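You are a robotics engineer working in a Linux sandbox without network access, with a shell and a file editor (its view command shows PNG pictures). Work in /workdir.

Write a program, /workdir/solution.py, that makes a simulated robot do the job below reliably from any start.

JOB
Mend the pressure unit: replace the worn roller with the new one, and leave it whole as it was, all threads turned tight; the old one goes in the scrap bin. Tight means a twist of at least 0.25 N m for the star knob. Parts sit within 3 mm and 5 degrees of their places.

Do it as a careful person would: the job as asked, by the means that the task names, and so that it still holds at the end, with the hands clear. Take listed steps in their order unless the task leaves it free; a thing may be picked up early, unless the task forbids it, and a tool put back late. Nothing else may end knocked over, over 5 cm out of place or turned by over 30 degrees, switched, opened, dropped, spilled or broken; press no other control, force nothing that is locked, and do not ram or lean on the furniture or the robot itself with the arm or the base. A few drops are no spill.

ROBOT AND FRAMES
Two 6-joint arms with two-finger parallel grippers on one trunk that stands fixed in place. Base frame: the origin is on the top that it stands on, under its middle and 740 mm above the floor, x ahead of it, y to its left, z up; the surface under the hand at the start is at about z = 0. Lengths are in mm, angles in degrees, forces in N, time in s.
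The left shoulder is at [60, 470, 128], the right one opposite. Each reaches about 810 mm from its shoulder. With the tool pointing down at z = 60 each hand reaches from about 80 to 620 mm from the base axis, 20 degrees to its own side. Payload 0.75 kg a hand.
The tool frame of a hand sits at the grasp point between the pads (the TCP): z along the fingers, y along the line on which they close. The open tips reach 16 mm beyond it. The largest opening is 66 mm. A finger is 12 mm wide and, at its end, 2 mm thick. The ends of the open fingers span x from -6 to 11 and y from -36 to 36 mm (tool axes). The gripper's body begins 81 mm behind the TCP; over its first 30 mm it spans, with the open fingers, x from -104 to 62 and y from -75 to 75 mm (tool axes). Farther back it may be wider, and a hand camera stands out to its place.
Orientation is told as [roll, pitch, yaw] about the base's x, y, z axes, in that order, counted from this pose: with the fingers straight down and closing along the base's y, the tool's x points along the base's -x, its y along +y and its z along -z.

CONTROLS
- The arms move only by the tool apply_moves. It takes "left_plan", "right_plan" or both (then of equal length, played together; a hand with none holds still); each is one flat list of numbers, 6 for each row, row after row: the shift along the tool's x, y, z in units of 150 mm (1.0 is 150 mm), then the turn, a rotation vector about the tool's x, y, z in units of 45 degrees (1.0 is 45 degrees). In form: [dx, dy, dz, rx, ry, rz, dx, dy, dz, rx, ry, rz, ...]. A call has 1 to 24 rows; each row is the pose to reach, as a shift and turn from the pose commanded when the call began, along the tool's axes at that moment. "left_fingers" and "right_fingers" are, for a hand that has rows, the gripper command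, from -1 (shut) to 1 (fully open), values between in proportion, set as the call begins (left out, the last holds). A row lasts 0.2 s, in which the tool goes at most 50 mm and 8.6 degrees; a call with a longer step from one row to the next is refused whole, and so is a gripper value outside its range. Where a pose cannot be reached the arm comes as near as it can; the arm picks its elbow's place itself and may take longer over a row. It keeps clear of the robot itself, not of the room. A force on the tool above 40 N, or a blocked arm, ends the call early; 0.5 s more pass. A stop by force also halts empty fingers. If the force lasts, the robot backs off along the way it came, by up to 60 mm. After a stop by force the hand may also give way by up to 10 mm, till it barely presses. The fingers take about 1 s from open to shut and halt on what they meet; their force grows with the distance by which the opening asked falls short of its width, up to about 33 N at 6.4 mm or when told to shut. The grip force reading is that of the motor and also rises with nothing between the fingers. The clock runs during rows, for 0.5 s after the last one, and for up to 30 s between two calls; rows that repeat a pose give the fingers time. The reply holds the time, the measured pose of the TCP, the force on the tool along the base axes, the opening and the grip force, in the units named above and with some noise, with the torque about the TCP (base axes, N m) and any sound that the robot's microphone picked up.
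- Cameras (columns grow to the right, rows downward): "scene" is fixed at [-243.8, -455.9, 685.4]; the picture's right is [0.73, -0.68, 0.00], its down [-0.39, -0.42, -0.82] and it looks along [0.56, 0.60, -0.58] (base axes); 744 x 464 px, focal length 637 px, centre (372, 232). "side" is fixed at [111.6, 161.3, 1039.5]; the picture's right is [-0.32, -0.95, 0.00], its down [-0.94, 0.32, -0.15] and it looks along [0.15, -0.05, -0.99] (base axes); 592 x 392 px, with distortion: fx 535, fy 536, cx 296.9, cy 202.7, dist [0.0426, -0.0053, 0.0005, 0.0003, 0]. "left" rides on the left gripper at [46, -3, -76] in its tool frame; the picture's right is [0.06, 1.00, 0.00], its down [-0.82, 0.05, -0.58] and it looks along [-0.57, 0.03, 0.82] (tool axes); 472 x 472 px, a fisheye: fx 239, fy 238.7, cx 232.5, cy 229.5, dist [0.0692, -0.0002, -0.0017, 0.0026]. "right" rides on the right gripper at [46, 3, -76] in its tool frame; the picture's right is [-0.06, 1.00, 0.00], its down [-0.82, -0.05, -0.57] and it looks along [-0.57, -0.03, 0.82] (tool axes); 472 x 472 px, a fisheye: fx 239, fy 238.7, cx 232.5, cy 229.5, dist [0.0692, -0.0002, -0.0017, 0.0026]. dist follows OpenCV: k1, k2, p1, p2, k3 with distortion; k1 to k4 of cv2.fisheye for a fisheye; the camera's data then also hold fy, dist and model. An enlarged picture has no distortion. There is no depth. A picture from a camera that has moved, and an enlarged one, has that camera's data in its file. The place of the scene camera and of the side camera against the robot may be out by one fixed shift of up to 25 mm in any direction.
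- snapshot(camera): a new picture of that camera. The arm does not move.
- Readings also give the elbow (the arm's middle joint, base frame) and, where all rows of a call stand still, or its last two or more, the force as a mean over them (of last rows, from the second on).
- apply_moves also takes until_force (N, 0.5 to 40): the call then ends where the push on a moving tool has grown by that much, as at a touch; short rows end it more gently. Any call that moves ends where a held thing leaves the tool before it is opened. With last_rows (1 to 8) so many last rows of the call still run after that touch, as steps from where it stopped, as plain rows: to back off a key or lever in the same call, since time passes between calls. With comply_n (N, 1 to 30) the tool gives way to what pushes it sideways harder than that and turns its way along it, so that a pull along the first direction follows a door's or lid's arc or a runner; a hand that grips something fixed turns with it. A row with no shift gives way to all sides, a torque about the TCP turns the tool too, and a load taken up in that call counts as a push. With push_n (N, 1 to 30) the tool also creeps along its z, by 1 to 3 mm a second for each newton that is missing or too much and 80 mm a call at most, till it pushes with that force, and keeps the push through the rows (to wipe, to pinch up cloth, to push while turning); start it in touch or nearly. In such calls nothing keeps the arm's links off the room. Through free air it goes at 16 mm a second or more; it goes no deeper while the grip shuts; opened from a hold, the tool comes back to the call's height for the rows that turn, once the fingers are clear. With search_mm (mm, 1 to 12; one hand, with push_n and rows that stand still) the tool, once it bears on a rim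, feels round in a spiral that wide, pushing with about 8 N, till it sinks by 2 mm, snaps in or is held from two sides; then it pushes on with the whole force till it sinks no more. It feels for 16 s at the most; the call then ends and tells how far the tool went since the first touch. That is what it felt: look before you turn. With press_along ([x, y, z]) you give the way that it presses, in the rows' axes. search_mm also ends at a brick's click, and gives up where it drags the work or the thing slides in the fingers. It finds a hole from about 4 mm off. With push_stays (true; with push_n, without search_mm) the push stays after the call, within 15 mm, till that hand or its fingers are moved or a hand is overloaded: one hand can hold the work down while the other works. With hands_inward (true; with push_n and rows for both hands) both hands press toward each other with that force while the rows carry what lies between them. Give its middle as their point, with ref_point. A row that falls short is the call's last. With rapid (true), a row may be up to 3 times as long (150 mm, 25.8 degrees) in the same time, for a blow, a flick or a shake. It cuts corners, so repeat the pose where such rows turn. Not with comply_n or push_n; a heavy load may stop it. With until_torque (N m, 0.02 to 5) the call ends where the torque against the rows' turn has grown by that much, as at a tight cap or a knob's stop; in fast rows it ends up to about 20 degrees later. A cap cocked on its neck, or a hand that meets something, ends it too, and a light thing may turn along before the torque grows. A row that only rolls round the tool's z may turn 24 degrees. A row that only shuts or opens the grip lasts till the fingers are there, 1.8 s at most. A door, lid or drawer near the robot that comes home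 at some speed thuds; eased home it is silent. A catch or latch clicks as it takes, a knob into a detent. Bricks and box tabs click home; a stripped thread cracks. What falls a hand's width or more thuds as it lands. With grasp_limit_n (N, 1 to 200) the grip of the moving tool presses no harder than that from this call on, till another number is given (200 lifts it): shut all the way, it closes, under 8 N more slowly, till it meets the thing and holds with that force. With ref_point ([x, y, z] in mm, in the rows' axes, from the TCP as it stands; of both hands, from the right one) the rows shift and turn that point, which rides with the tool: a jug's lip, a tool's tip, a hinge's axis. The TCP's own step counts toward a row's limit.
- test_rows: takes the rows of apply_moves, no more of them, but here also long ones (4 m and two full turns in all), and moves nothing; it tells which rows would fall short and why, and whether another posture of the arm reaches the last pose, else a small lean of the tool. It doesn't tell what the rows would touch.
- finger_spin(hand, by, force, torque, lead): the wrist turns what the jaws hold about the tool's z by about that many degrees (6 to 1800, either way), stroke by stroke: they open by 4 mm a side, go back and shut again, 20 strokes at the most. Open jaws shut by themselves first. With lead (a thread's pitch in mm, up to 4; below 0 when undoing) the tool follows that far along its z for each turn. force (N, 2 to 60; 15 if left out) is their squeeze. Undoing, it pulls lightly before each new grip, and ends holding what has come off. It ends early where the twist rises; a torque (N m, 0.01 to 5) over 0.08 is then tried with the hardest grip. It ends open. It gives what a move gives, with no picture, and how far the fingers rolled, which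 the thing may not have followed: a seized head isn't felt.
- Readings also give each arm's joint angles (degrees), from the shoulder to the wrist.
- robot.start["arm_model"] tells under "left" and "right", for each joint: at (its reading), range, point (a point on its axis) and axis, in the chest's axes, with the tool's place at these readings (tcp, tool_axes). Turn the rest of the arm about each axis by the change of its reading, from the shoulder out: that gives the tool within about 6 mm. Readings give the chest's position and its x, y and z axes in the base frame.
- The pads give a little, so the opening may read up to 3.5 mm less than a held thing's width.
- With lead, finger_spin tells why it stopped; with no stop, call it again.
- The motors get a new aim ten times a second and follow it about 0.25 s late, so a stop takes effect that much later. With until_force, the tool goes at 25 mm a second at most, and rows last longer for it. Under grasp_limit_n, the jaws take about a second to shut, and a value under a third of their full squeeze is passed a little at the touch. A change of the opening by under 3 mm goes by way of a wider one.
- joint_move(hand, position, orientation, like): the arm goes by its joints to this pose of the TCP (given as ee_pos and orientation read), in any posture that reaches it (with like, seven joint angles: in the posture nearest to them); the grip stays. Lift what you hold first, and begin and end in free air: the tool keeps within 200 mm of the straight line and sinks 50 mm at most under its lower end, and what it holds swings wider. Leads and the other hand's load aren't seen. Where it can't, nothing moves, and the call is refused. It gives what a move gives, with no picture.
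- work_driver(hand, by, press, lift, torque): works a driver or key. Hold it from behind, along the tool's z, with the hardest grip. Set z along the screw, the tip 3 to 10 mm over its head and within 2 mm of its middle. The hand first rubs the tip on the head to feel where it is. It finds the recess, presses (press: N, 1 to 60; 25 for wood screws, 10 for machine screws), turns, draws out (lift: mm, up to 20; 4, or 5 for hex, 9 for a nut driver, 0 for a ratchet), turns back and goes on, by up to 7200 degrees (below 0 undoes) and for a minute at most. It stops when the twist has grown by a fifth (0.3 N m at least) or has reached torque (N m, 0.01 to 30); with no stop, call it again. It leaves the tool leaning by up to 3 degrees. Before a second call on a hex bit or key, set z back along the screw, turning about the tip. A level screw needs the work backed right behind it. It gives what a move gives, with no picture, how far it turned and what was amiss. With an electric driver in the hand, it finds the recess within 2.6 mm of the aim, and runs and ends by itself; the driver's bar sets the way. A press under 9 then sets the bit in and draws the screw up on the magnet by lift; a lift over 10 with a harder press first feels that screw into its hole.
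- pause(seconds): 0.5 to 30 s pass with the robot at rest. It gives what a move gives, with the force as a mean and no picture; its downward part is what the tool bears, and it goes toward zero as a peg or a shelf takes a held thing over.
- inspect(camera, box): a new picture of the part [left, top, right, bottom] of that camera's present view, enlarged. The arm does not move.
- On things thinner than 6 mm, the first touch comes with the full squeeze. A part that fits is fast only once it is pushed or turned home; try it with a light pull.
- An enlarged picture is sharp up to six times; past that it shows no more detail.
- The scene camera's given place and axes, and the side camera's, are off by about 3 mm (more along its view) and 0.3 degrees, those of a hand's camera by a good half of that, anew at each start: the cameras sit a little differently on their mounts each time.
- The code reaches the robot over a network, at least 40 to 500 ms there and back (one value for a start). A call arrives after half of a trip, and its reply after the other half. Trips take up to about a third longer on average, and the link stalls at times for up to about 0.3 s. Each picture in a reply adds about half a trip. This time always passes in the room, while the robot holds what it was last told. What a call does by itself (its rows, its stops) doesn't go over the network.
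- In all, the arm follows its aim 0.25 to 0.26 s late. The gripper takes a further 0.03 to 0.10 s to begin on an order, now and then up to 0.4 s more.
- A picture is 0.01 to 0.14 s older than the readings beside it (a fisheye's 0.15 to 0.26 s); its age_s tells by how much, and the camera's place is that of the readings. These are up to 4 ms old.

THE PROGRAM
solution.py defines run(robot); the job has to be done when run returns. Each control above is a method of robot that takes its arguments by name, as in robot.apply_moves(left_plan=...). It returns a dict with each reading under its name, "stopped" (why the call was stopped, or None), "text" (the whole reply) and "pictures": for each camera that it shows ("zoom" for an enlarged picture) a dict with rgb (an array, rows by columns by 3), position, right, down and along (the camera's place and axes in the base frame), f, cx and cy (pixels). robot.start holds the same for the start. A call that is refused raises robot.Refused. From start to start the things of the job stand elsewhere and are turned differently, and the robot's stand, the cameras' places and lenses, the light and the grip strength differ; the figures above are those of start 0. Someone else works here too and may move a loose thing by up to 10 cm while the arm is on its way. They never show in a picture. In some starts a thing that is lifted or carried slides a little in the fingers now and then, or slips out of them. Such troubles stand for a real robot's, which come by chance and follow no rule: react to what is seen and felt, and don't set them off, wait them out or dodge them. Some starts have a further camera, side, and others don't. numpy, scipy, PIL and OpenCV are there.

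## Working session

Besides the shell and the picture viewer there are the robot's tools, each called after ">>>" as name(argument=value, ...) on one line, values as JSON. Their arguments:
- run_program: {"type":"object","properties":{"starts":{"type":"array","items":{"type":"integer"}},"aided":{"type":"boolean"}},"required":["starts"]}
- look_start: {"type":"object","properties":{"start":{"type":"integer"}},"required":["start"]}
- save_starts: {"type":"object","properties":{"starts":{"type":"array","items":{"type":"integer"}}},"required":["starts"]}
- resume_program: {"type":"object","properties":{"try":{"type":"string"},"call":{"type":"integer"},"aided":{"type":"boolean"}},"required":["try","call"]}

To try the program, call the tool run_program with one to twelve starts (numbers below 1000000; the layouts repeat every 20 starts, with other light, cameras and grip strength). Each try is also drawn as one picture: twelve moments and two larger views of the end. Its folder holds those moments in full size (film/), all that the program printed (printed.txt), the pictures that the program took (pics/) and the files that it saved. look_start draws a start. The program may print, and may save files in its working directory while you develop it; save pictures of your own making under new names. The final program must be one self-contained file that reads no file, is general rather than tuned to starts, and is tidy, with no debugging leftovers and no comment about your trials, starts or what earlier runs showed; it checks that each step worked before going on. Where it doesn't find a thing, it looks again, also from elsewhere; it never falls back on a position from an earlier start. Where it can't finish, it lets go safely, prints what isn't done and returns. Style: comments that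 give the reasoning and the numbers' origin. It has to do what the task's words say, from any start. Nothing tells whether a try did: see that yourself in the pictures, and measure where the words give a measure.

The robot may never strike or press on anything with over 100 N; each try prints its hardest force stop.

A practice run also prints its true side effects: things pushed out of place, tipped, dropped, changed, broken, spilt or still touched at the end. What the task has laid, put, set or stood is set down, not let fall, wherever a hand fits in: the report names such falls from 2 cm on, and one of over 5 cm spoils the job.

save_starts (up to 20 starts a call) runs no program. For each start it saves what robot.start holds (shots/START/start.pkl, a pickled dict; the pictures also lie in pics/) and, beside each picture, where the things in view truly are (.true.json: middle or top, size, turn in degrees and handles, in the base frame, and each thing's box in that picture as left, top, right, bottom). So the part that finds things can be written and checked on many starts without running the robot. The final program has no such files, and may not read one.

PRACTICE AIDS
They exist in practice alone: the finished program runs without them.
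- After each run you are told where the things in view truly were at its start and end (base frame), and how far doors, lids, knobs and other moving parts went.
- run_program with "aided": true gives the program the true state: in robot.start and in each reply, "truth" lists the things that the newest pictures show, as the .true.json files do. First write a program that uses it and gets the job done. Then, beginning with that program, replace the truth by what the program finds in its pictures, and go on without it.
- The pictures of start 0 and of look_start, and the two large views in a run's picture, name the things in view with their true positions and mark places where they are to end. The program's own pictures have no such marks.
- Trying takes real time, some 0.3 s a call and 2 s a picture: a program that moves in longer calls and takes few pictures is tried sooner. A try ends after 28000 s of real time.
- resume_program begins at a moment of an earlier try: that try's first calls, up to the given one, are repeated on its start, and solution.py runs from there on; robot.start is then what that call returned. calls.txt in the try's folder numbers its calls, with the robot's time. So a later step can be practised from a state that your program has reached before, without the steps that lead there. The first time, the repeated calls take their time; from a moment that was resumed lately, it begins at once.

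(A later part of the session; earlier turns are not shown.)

```bash
cd /workdir; mkdir -p dev view; cat > dev/tr.py <<'E'
import pickle, json, glob
def truth(i):
    th={}
    for f in glob.glob(f'/workdir/shots/{i}/pics/*.true.json'):
        d=json.load(open(f))
        for t in d['things']:
            if 'centre' in t: th[t['name']]=t
    return th
def start(i): return pickle.load(open(f'/workdir/shots/{i}/start.pkl','rb'))
E
cd dev; python3 -c "
from tr import *
for i in range(20):
    t=truth(i); s=start(i)
    f=lambda n: (tuple(int(x) for x in t[n]['centre'][:2]),int(t[n]['yaw'])) if n in t else None
    print(i,'side' in s['pictures'],'unit',f('pressure unit base'),'worn',f('worn roller'),'new',f('new roller'),'bin',f('scrap bin'),'leaf',f('leaflet'),'lab',f('label roll'),[ (n,t[n]['centre']) for n in t if n not in ('pressure unit base','worn roller','new roller','scrap bin','leaflet','label roll','bridge plate','star knob','steel roller')])
    print('    ',{n:t[n]['size'] for n in ['new roller','bridge plate','star knob','pressure unit base','scrap bin']}, s['pictures']['left']['f'], s['pictures']['left']['rgb'].shape, s['chest position'], s['arm_model']['left']['point'][0])
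"
python3 -c "
from tr import *
import cv2, numpy as np
for cam in ['scene','side','left','right']:
    ims=[]
    for i in range(20):
        p=start(i)['pictures']
        im=p[cam]['rgb'] if cam in p else np.zeros((10,10,3),np.uint8)
        im=cv2.resize(im,(400,260) if cam in('scene','side') else (360,360),interpolation=cv2.INTER_AREA)
        cv2.putText(im,str(i),(5,20),0,0.7,(255,255,0),2)
        ims.append(im)
    cv2.imwrite(f'../view/all_{cam}.png',np.vstack([np.hstack(ims[r*5:r*5+5]) for r in range(4)])[...,::-1])
"
```

```text
0 True unit ((330, 150), -90) worn ((330, 105), -90) new ((259, -19), -175) bin ((337, -182), -108) leaf ((543, 216), -99) lab ((180, 70), -90) []
     {'new roller': [56.0, 56.0, 45.0], 'bridge plate': [128.0, 30.0, 10.0], 'star knob': [42.0, 36.0, 25.0], 'pressure unit base': [200.0, 96.0, 92.0], 'scrap bin': [140.0, 160.0, 50.0]} 239.0 (472, 472, 3) [0.0, -0.1, 127.9] [60.0, 470.0, -48.0]
1 True unit ((280, 100), -90) worn ((280, 55), -90) new ((147, -86), 19) bin ((311, -146), -71) leaf ((494, 206), -74) lab ((130, 20), -90) []
     {'new roller': [56.0, 56.0, 45.0], 'bridge plate': [128.0, 30.0, 10.0], 'star knob': [42.0, 36.0, 25.0], 'pressure unit base': [200.0, 96.0, 92.0], 'scrap bin': [140.0, 160.0, 50.0]} 239.0 (472, 472, 3) [0.1, 0.0, 128.1] [60.0, 470.0, -48.0]
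2 True unit ((330, 50), -90) worn ((330, 5), -90) new ((281, -114), -132) bin ((328, -267), -91) leaf ((514, 165), -90) lab ((180, -30), -90) []
     {'new roller': [56.0, 56.0, 45.0], 'bridge plate': [128.0, 30.0, 10.0], 'star knob': [42.0, 36.0, 25.0], 'pressure unit base': [200.0, 96.0, 92.0], 'scrap bin': [140.0, 160.0, 50.0]} 239.0 (472, 472, 3) [-0.0, 0.1, 127.8] [60.0, 470.0, -48.0]
3 True unit ((330, 150), -90) worn ((330, 105), -90) new ((292, -31), 95) bin ((394, -154), -91) leaf ((618, 13), -93) lab ((180, 70), -90) []
     {'new roller': [56.0, 56.0, 45.0], 'bridge plate': [128.0, 30.0, 10.0], 'star knob': [42.0, 36.0, 25.0], 'pressure unit base': [200.0, 96.0, 92.0], 'scrap bin': [140.0, 160.0, 50.0]} 239.0 (472, 472, 3) [-0.1, 0.1, 128.0] [60.0, 470.0, -48.0]
4 True unit ((330, 150), -90) worn ((330, 105), -90) new ((436, -53), 129) bin ((222, -140), -76) leaf ((603, 83), -90) lab ((180, 70), -90) []
     {'new roller': [56.0, 56.0, 45.0], 'bridge plate': [128.0, 30.0, 10.0], 'star knob': [42.0, 36.0, 25.0], 'pressure unit base': [200.0, 96.0, 92.0], 'scrap bin': [140.0, 160.0, 50.0]} 239.0 (472, 472, 3) [0.1, -0.0, 128.0] [60.0, 470.0, -48.0]
5 True unit ((330, 150), -90) worn ((330, 105), -90) new ((239, -22), -80) bin ((326, -205), -58) leaf ((512, 192), -93) lab ((180, 70), -90) []
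     {'new roller': [56.0, 56.0, 45.0], 'bridge plate': [128.0, 30.0, 10.0], 'star knob': [42.0, 36.0, 25.0], 'pressure unit base': [200.0, 96.0, 92.0], 'scrap bin': [140.0, 160.0, 50.0]} 239.0 (472, 472, 3) [-0.1, -0.0, 128.1] [60.0, 470.0, -48.0]
6 True unit ((280, 100), -90) worn ((280, 55), -90) new ((333, -56), 66) bin ((164, -189), -96) leaf ((584, 180), -96) lab ((130, 20), -90) []
     {'new roller': [56.0, 56.0, 45.0], 'bridge plate': [128.0, 30.0, 10.0], 'star knob': [42.0, 36.0, 25.0], 'pressure unit base': [200.0, 96.0, 92.0], 'scrap bin': [140.0, 160.0, 50.0]} 239.0 (472, 472, 3) [-0.0, -0.1, 128.0] [60.0, 470.0, -48.0]
7 True unit ((330, 150), -90) worn ((330, 105), -90) new ((326, -28), 75) bin ((391, -169), -92) leaf ((623, 107), -98) lab ((180, 70), -90) []
     {'new roller': [56.0, 56.0, 45.0], 'bridge plate': [128.0, 30.0, 10.0], 'star knob': [42.0, 36.0, 25.0], 'pressure unit base': [200.0, 96.0, 92.0], 'scrap bin': [140.0, 160.0, 50.0]} 239.0 (472, 472, 3) [0.1, 0.1, 128.0] [60.0, 470.0, -48.0]
8 True unit ((280, 100), -90) worn ((280, 55), -90) new ((332, -65), -98) bin ((353, -259), -92) leaf ((556, 58), -81) lab ((130, 20), -90) [('glue slug', [630.0, -380.0, 25.0])]
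     {'new roller': [56.0, 56.0, 45.0], 'bridge plate': [128.0, 30.0, 10.0], 'star knob': [42.0, 36.0, 25.0], 'pressure unit base': [200.0, 96.0, 92.0], 'scrap bin': [140.0, 160.0, 50.0]} 239.0 (472, 472, 3) [0.0, 0.1, 128.1] [60.0, 470.0, -48.0]
9 True unit ((330, 150), -90) worn ((330, 105), -90) new ((338, -33), 38) bin ((321, -193), -100) leaf ((547, 36), -90) lab ((180, 70), -90) []
     {'new roller': [56.0, 56.0, 45.0], 'bridge plate': [128.0, 30.0, 10.0], 'star knob': [42.0, 36.0, 25.0], 'pressure unit base': [200.0, 96.0, 92.0], 'scrap bin': [140.0, 160.0, 50.0]} 239.0 (472, 472, 3) [0.0, -0.1, 128.1] [60.0, 470.0, -48.0]
10 True unit ((330, 150), -90) worn ((330, 105), -90) new ((195, -24), -74) bin ((437, -189), -104) leaf ((551, 153), -102) lab ((180, 70), -90) []
     {'new roller': [56.0, 56.0, 45.0], 'bridge plate': [128.0, 30.0, 10.0], 'star knob': [42.0, 36.0, 25.0], 'pressure unit base': [200.0, 96.0, 92.0], 'scrap bin': [140.0, 160.0, 50.0]} 239.0 (472, 472, 3) [0.1, 0.1, 128.0] [60.0, 470.0, -48.0]
11 True unit ((330, 150), -90) worn ((330, 105), -90) new ((331, -5), -144) bin ((438, -196), -112) leaf ((521, 139), -81) lab ((180, 70), -90) []
     {'new roller': [56.0, 56.0, 45.0], 'bridge plate': [128.0, 30.0, 10.0], 'star knob': [42.0, 36.0, 25.0], 'pressure unit base': [200.0, 96.0, 92.0], 'scrap bin': [140.0, 160.0, 50.0]} 239.0 (472, 472, 3) [-0.0, 0.1, 127.9] [60.0, 470.0, -48.0]
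12 True unit ((280, 150), -90) worn ((280, 105), -90) new ((397, 79), -179) bin ((204, -181), -52) leaf ((554, 87), -92) lab ((130, 70), -90) []
     {'new roller': [56.0, 56.0, 45.0], 'bridge plate': [128.0, 30.0, 10.0], 'star knob': [42.0, 36.0, 25.0], 'pressure unit base': [200.0, 96.0, 92.0], 'scrap bin': [140.0, 160.0, 50.0]} 239.0 (472, 472, 3) [0.1, -0.1, 128.1] [60.0, 470.0, -48.0]
13 True unit ((330, 150), -90) worn ((330, 105), -90) new ((334, -5), -161) bin ((243, -182), -89) leaf ((631, 72), -84) lab ((180, 70), -90) []
     {'new roller': [56.0, 56.0, 45.0], 'bridge plate': [128.0, 30.0, 10.0], 'star knob': [42.0, 36.0, 25.0], 'pressure unit base': [200.0, 96.0, 92.0], 'scrap bin': [140.0, 160.0, 50.0]} 239.0 (472, 472, 3) [0.1, -0.0, 127.9] [60.0, 470.0, -48.0]
14 True unit ((330, 150), -90) worn ((330, 105), -90) new ((409, -29), 169) bin ((346, -211), -91) leaf ((552, 263), -94) lab ((180, 70), -90) []
     {'new roller': [56.0, 56.0, 45.0], 'bridge plate': [128.0, 30.0, 10.0], 'star knob': [42.0, 36.0, 25.0], 'pressure unit base': [200.0, 96.0, 92.0], 'scrap bin': [140.0, 160.0, 50.0]} 239.0 (472, 472, 3) [0.1, -0.1, 127.9] [60.0, 470.0, -48.0]
15 True unit ((280, 100), -90) worn ((280, 55), -90) new ((190, -79), -12) bin ((347, -128), -62) leaf ((581, 109), -91) lab ((130, 20), -90) [('glue slug', [630.0, -380.0, 25.0])]
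     {'new roller': [56.0, 56.0, 45.0], 'bridge plate': [128.0, 30.0, 10.0], 'star knob': [42.0, 36.0, 25.0], 'pressure unit base': [200.0, 96.0, 92.0], 'scrap bin': [140.0, 160.0, 50.0]} 239.0 (472, 472, 3) [0.1, -0.1, 128.2] [60.0, 470.0, -48.0]
16 True unit ((330, 150), -90) worn ((330, 105), -90) new ((454, -60), -9) bin ((393, -207), -118) leaf ((609, 230), -91) lab ((180, 70), -90) []
     {'new roller': [56.0, 56.0, 45.0], 'bridge plate': [128.0, 30.0, 10.0], 'star knob': [42.0, 36.0, 25.0], 'pressure unit base': [200.0, 96.0, 92.0], 'scrap bin': [140.0, 160.0, 50.0]} 239.0 (472, 472, 3) [0.1, -0.1, 128.1] [60.0, 470.0, -48.0]
17 True unit ((280, 100), -90) worn ((280, 55), -90) new ((397, -9), -132) bin ((214, -190), -84) leaf ((559, 99), -90) lab ((130, 20), -90) []
     {'new roller': [56.0, 56.0, 45.0], 'bridge plate': [128.0, 30.0, 10.0], 'star knob': [42.0, 36.0, 25.0], 'pressure unit base': [200.0, 96.0, 92.0], 'scrap bin': [140.0, 160.0, 50.0]} 239.0 (472, 472, 3) [0.1, -0.0, 128.2] [60.0, 470.0, -48.0]
18 True unit ((330, 150), -90) worn ((330, 105), -90) new ((422, -67), -6) bin ((294, -75), -89) leaf ((627, 152), -91) lab ((180, 70), -90) []
     {'new roller': [56.0, 56.0, 45.0], 'bridge plate': [128.0, 30.0, 10.0], 'star knob': [42.0, 36.0, 25.0], 'pressure unit base': [200.0, 96.0, 92.0], 'scrap bin': [140.0, 160.0, 50.0]} 239.0 (472, 472, 3) [-0.1, 0.1, 127.9] [60.0, 470.0, -48.0]
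19 True unit ((330, 150), -90) worn ((330, 105), -90) new ((219, -49), 146) bin ((366, -204), -115) leaf ((530, 211), -82) lab ((180, 70), -90) []
     {'new roller': [56.0, 56.0, 45.0], 'bridge plate': [128.0, 30.0, 10.0], 'star knob': [42.0, 36.0, 25.0], 'pressure unit base': [200.0, 96.0, 92.0], 'scrap bin': [140.0, 160.0, 50.0]} 239.0 (472, 472, 3) [0.2, -0.0, 128.0] [60.0, 470.0, -48.0]
```

View /workdir/view/all_scene.png

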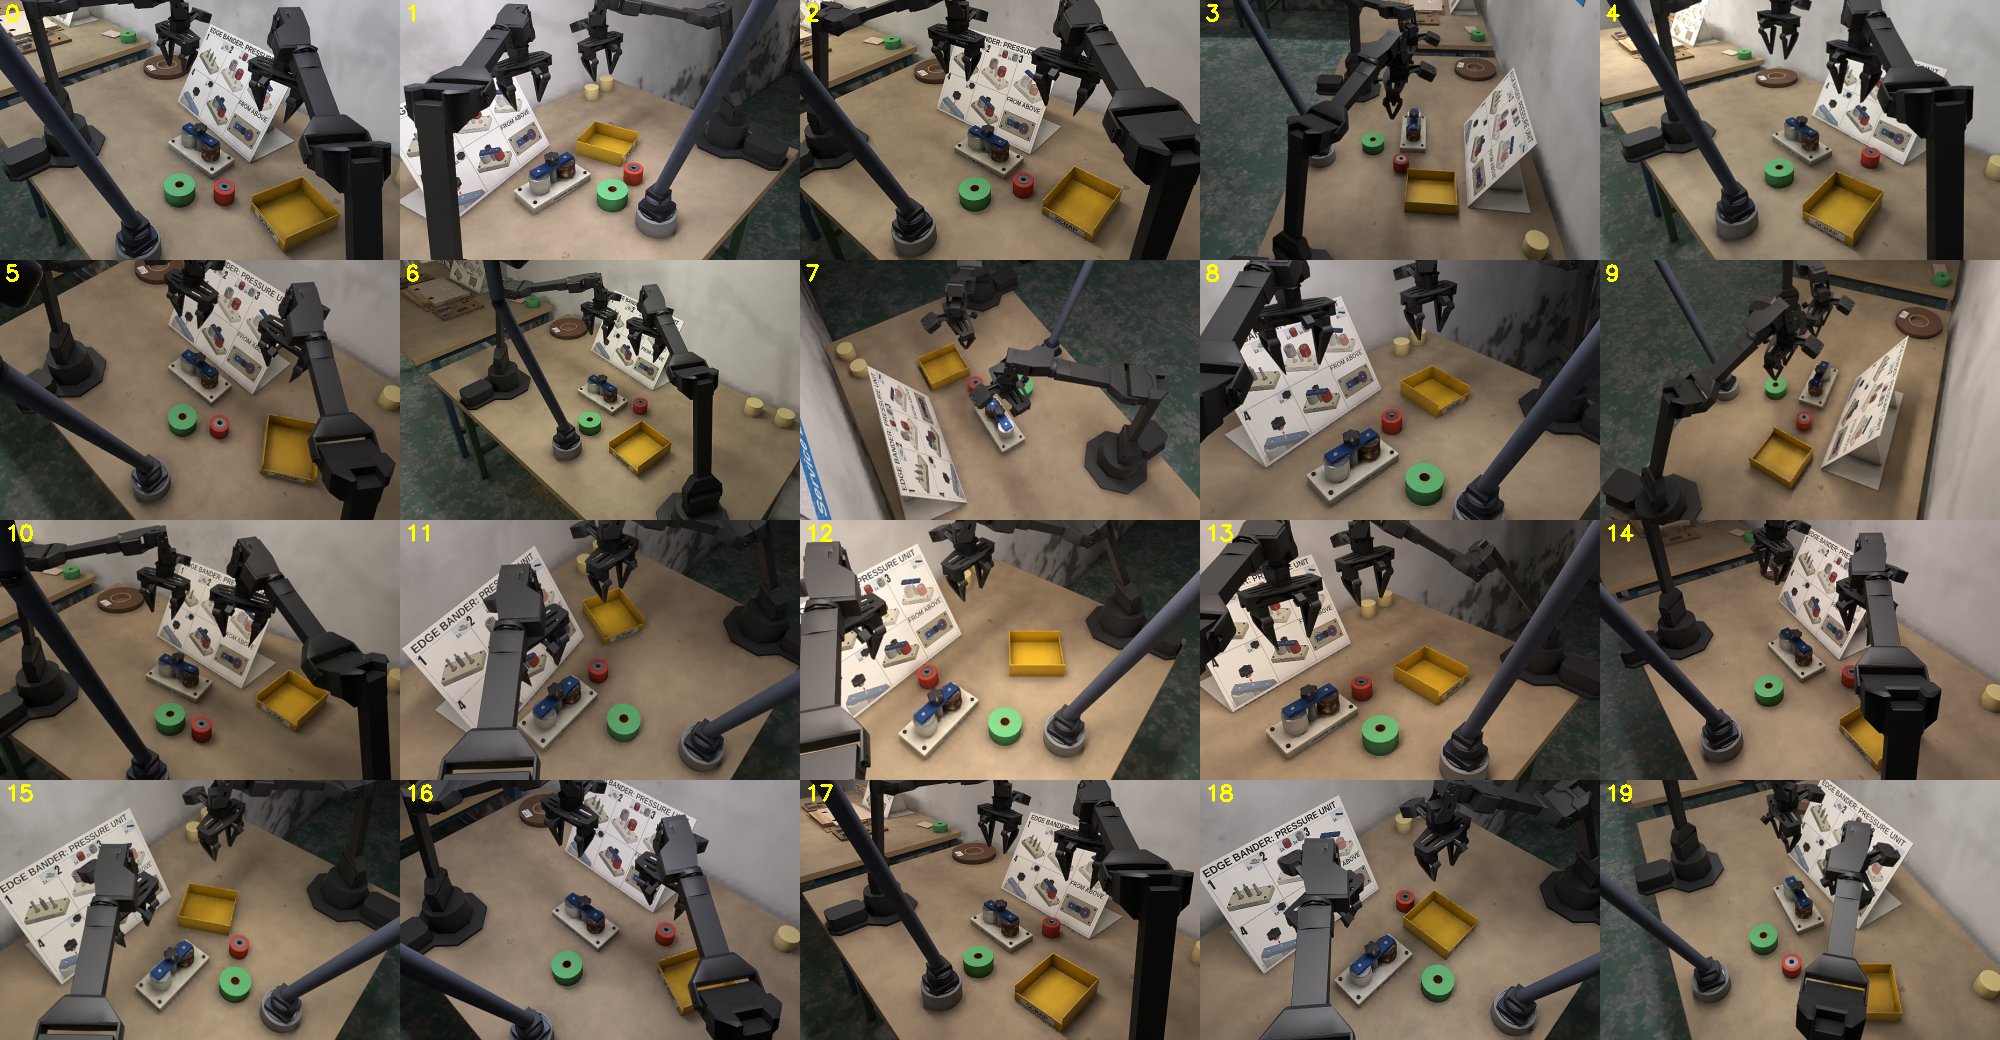

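View /workdir/view/all_left.png

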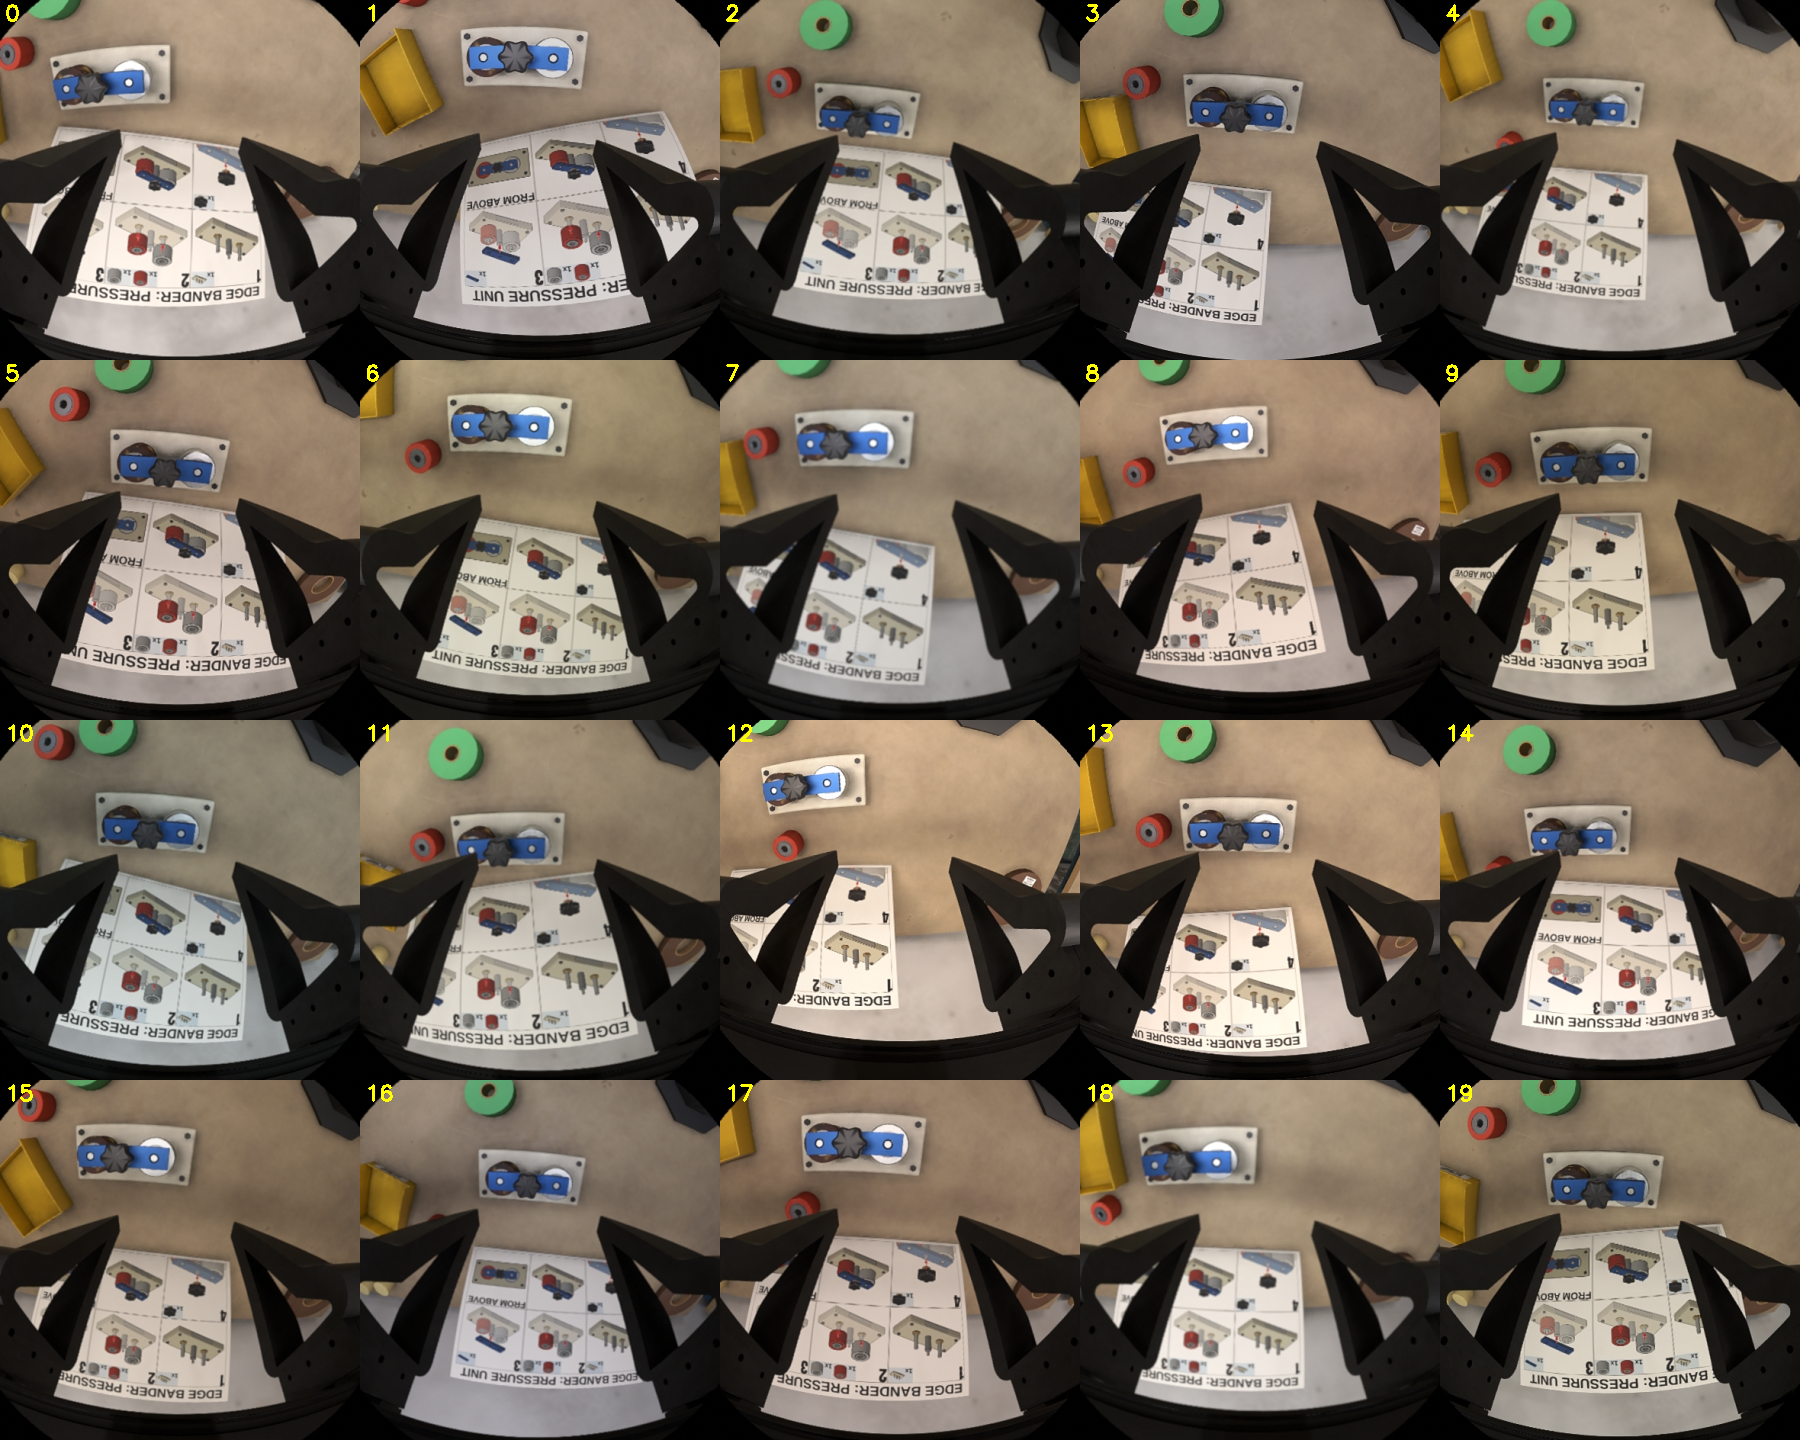

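View /workdir/view/all_right.png

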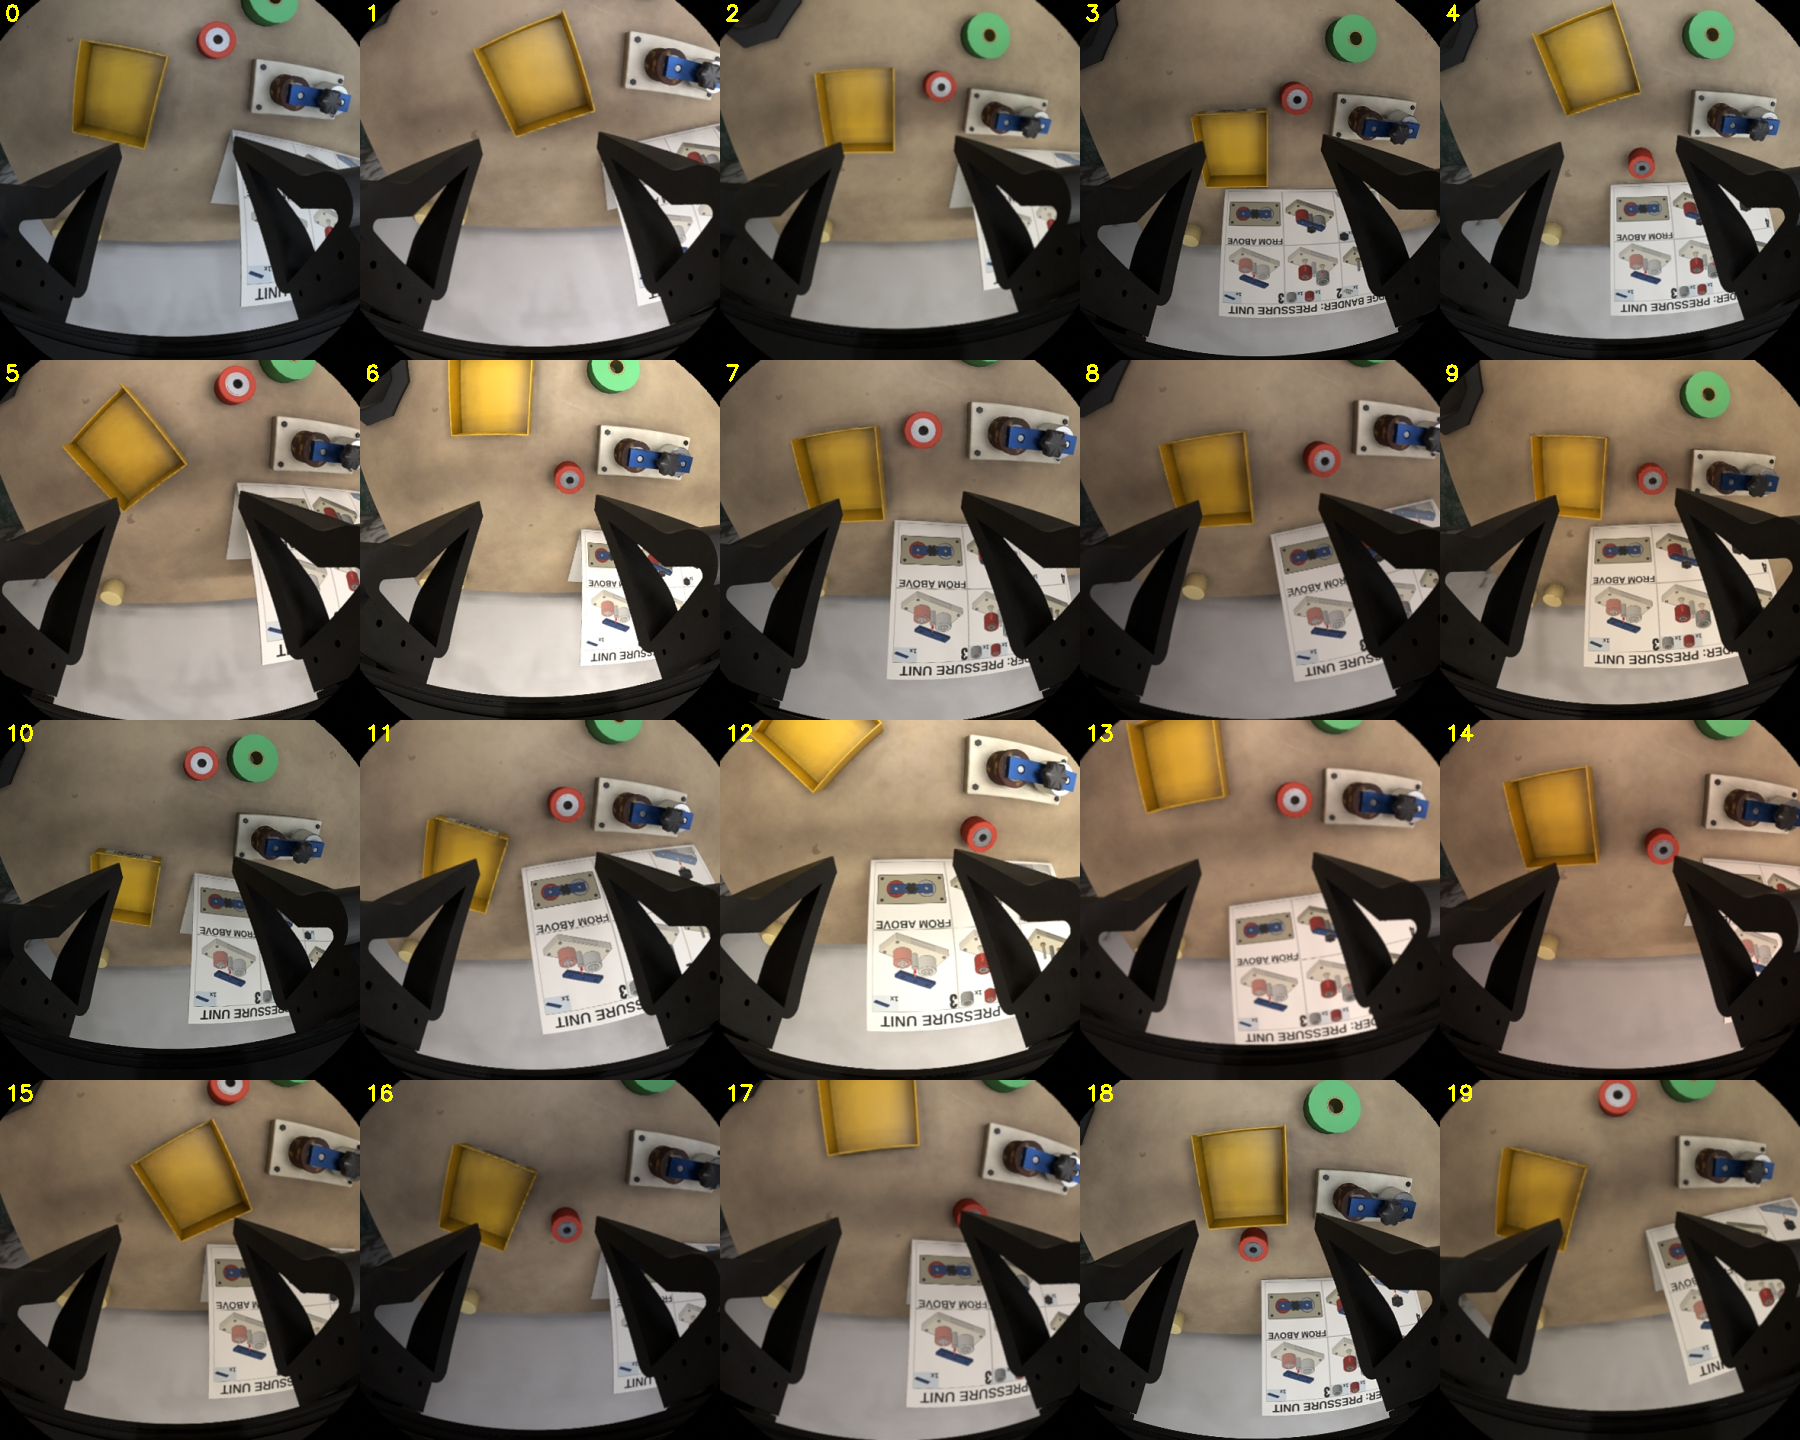

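View /workdir/view/all_side.png

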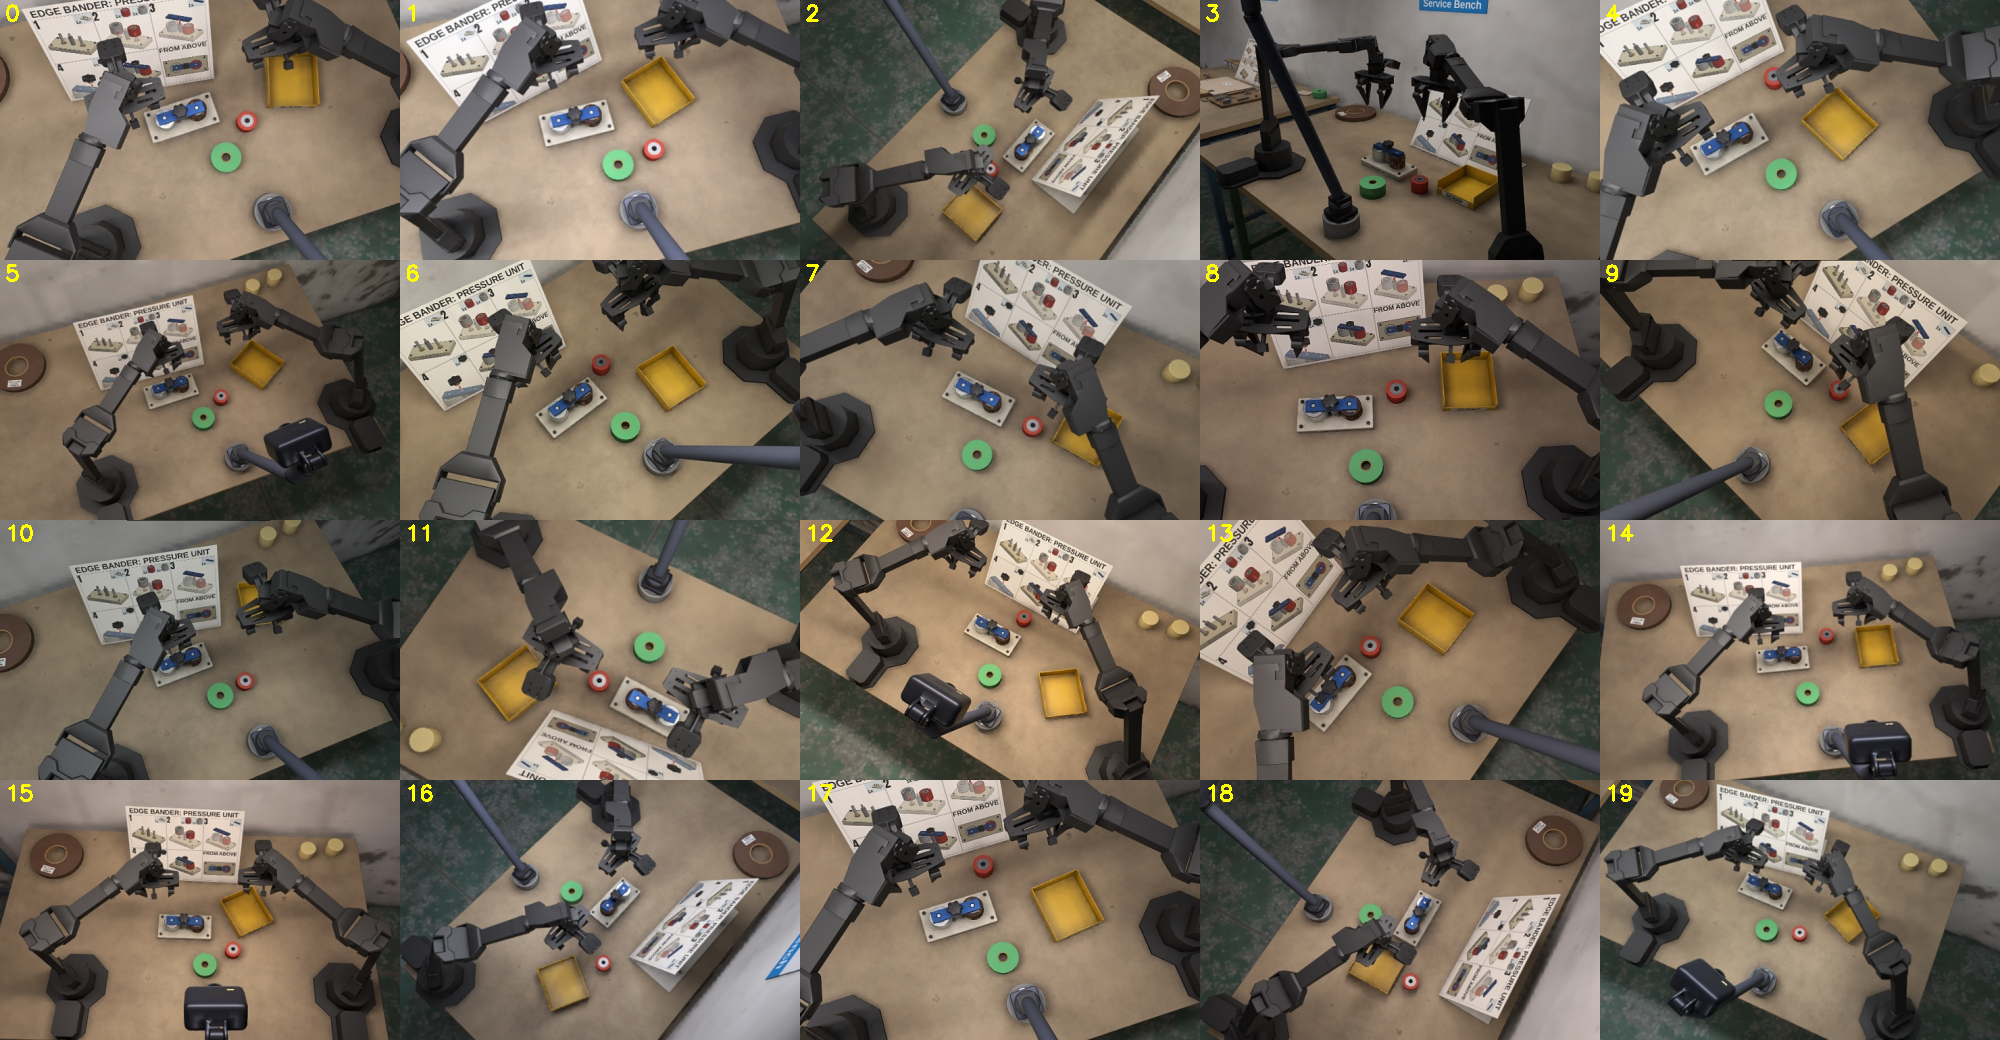

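```bash
cd /workdir; cat > dev/base.py <<'E'
import numpy as np, cv2, pickle, os, sys, time
from scipy.spatial.transform import Rotation as Rot
R0=np.diag([-1.,1,-1])
def rpy2R(o): return Rot.from_euler('xyz',o,degrees=True).as_matrix()@R0
def R2rpy(R): return Rot.from_matrix(R@R0).as_euler('xyz',degrees=True)
class Arm:
    def __init__(s,robot,side):
        s.r=robot; s.side=side; s.last=robot.start
        s.p=np.array(robot.start[side+'_ee_pos'],float); s.R=rpy2R(robot.start[side+'_orientation'])
    def rows(s,p,R,step=40,hold=0):
        d=s.R.T@(np.array(p,float)-s.p); w=Rot.from_matrix(s.R.T@R).as_rotvec(degrees=True)
        n=int(max(1,np.ceil(np.linalg.norm(d)/step),np.ceil(np.linalg.norm(w)/8)))
        return [float(x) for k in list(range(1,n+1))+[n]*hold for x in np.r_[d/150,w/45]*k/n]
    def go(s,p,R=None,step=40,hold=0,fingers=None,**kw):
        R=s.R if R is None else R
        a={s.side+'_plan':s.rows(p,R,step,hold)}
        if fingers is not None: a[s.side+'_fingers']=fingers
        r=s.r.apply_moves(**a,**kw); s.p=np.array(p,float); s.R=R; s.last=r
        s.show(r); return r
    def show(s,r):
        k=s.side
        print(k[0],'t',r['time_s'],'cmd',s.p.round(1),R2rpy(s.R).round(1),'is',r[k+'_ee_pos'],r[k+'_orientation'],'F',r[k+'_contact_force'],'T',r[k+'_wrist_torque'],'gap',r[k+'_finger_gap'],r[k+'_grip_force'],r['stopped'])
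def dump(name,o): pickle.dump(o,open(name+'.pkl','wb'))
E
cat dev/base.py - > solution.py <<'E'
def run(robot):
    print(os.getcwd(), os.listdir('.'), [a for a in dir(robot) if not a.startswith('_')])
    print(robot.start.get('truth'))
    L=Arm(robot,'left'); Rr=Arm(robot,'right')
    out=[]
    r=L.go([330,200,260],rpy2R([0,0,0])); print(r['text']); print(list(r), list(r['pictures']))
    for box in ([130,170,330,300],[130,270,330,400]):
        z=robot.inspect(camera='left',box=box); print(z['text'],{k:(v if k!='rgb' else v.shape) for k,v in z['pictures']['zoom'].items()}); out.append(z)
    for p in ([330,150,260],[330,150,200],[330,150,160],[330,150,140],[280,150,140],[230,150,100]):
        r=L.go(p); r=L.go(p,hold=2)
        z=robot.snapshot(camera='left'); out.append(z)
        z=robot.inspect(camera='left',box=[130,40,330,240]); out.append(z)
    print(z['text'],list(z))
    L.go([230,150,200])
    for d in (1,2,3,4,5,6,5,4,3,2,1,0,-1,-2):
        L.go([230+d,150,200])
    for d in (1,2,3,4,5,6,5,4,3,2,1,0,-1,-2):
        L.go([230,150,200+d])
    dump('out',out)
E
```

```text
(no output)
```

>>> run_program(starts=[0], aided=true)

```text
start 0: the program ran to its end; ended at 58 s after 56 calls; force stops 0; side effects: none; picture: runs/002_start0/film.png
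truly, at the start (base frame, mm): steel roller middle [330.0, 195.0, 51.0], turned -90.0 degrees; new roller middle [259.0, -19.0, 23.0], turned -175.0 degrees; bridge plate middle [330.0, 150.0, 79.0], turned -90.0 degrees; star knob middle [330.0, 150.0, 96.0], turned -90.0 degrees; worn roller middle [330.0, 105.0, 51.0], turned -90.0 degrees; scrap bin top [337.0, -182.0, 4.0], turned -108.0 degrees; pressure unit base middle [330.0, 150.0, 46.0], turned -90.0 degrees; leaflet middle [543.0, 216.0, 133.0], turned -99.0 degrees; scrap bin middle [337.0, -182.0, 25.0], turned -108.0 degrees; label roll middle [180.0, 70.0, 20.0], turned -90.0 degrees
truly, at the end (base frame, mm): steel roller middle [330.0, 195.0, 51.0], turned -90.0 degrees; new roller middle [259.0, -19.0, 23.0], turned -175.0 degrees; bridge plate middle [330.0, 150.0, 79.0], turned -90.0 degrees; star knob middle [330.0, 150.0, 96.0], turned -90.0 degrees; worn roller middle [330.0, 105.0, 51.0], turned -90.0 degrees; scrap bin top [337.0, -182.0, 4.0], turned -108.0 degrees; label roll middle [180.0, 70.0, 20.0], turned -90.0 degrees; pressure unit base middle [330.0, 150.0, 46.0], turned -90.0 degrees; scrap bin middle [337.0, -182.0, 25.0], turned -108.0 degrees; leaflet middle [543.0, 216.0, 133.0], turned -99.0 degrees
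8, 193.3] [0.9, 0.2, 0.1] F [2.8, -4.6, -0.4] T [0.03, 0.0, -0.01] gap 66.0 0.1 None
l t 39.5 cmd [230. 150. 200.] [0. 0. 0.] is [232.3, 148.8, 193.2] [0.9, 0.2, 0.1] F [4.0, -6.6, -0.9] T [-0.12, -0.04, -0.04] gap 66.0 0.1 None
l t 40.6 cmd [229. 150. 200.] [0. 0. 0.] is [232.2, 148.9, 193.2] [0.9, 0.2, 0.1] F [4.7, -7.6, 0.2] T [-0.13, -0.07, -0.04] gap 66.0 0.1 None
l t 41.9 cmd [228. 150. 200.] [0. 0. 0.] is [231.3, 148.7, 193.9] [0.9, 0.2, 0.1] F [6.4, -8.3, 1.8] T [-0.13, -0.06, -0.01] gap 66.0 0.0 None
l t 42.9 cmd [230. 150. 201.] [0. 0. 0.] is [231.0, 149.1, 193.9] [1.0, 0.3, 0.1] F [1.0, -3.7, -3.1] T [-0.25, -0.15, 0.01] gap 66.0 0.1 None
l t 44.0 cmd [230. 150. 202.] [0. 0. 0.] is [230.7, 149.7, 194.2] [1.2, 0.3, 0.1] F [0.6, -1.6, -4.0] T [-0.28, -0.14, -0.01] gap 66.0 0.1 None
l t 45.1 cmd [230. 150. 203.] [0. 0. 0.] is [230.2, 150.2, 194.5] [1.3, 0.4, 0.1] F [-1.1, 1.4, -6.1] T [-0.28, -0.13, 0.02] gap 66.0 0.0 None
l t 46.1 cmd [230. 150. 204.] [0. 0. 0.] is [230.2, 150.1, 195.0] [1.3, 0.4, 0.1] F [-0.1, 0.9, -5.8] T [-0.28, -0.14, -0.03] gap 66.0 0.0 None
l t 47.2 cmd [230. 150. 205.] [0. 0. 0.] is [230.5, 150.5, 195.3] [1.3, 0.4, 0.1] F [-0.7, 0.0, -5.3] T [-0.27, -0.16, 0.01] gap 66.0 0.0 None
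l t 48.3 cmd [230. 150. 206.] [0. 0. 0.] is [230.0, 150.9, 196.1] [1.4, 0.5, 0.1] F [0.3, 1.5, -7.0] T [-0.32, -0.13, 0.0] gap 66.0 0.1 None
l t 49.4 cmd [230. 150. 205.] [0. 0. 0.] is [230.1, 150.7, 196.6] [1.3, 0.4, 0.1] F [-1.0, -0.3, -6.0] T [-0.24, -0.1, 0.02] gap 66.0 0.0 None
l t 50.4 cmd [230. 150. 204.] [0. 0. 0.] is [230.2, 150.6, 197.1] [1.3, 0.4, 0.1] F [0.5, -0.5, -3.6] T [0.08, 0.06, 0.03] gap 66.0 0.0 None
l t 51.8 cmd [230. 150. 203.] [0. 0. 0.] is [230.3, 150.3, 197.4] [1.2, 0.4, 0.1] F [3.2, -4.5, 0.5] T [0.26, 0.17, -0.02] gap 66.0 0.1 None
l t 52.9 cmd [230. 150. 202.] [0. 0. 0.] is [230.7, 149.5, 197.5] [1.0, 0.2, 0.1] F [3.4, -8.4, 2.4] T [0.26, 0.19, 0.04] gap 66.0 0.1 None
l t 54.1 cmd [230. 150. 201.] [0. 0. 0.] is [230.8, 149.2, 197.4] [0.9, 0.2, 0.1] F [3.5, -6.6, 3.1] T [0.28, 0.14, -0.04] gap 66.0 0.1 None
l t 55.2 cmd [230. 150. 200.] [0. 0. 0.] is [230.9, 148.9, 197.1] [0.7, 0.1, 0.0] F [3.5, -7.2, 4.5] T [0.26, 0.15, -0.02] gap 66.0 0.0 None
l t 56.3 cmd [230. 150. 199.] [0. 0. 0.] is [230.8, 149.0, 196.1] [0.7, 0.1, 0.0] F [4.4, -7.7, 4.8] T [0.3, 0.12, -0.02] gap 66.0 0.1 None
l t 57.4 cmd [230. 150. 198.] [0. 0. 0.] is [230.8, 149.3, 194.8] [0.7, 0.1, 0.0] F [4.3, -7.6, 4.4] T [0.27, 0.15, 0.01] gap 66.0 0.1 None
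```

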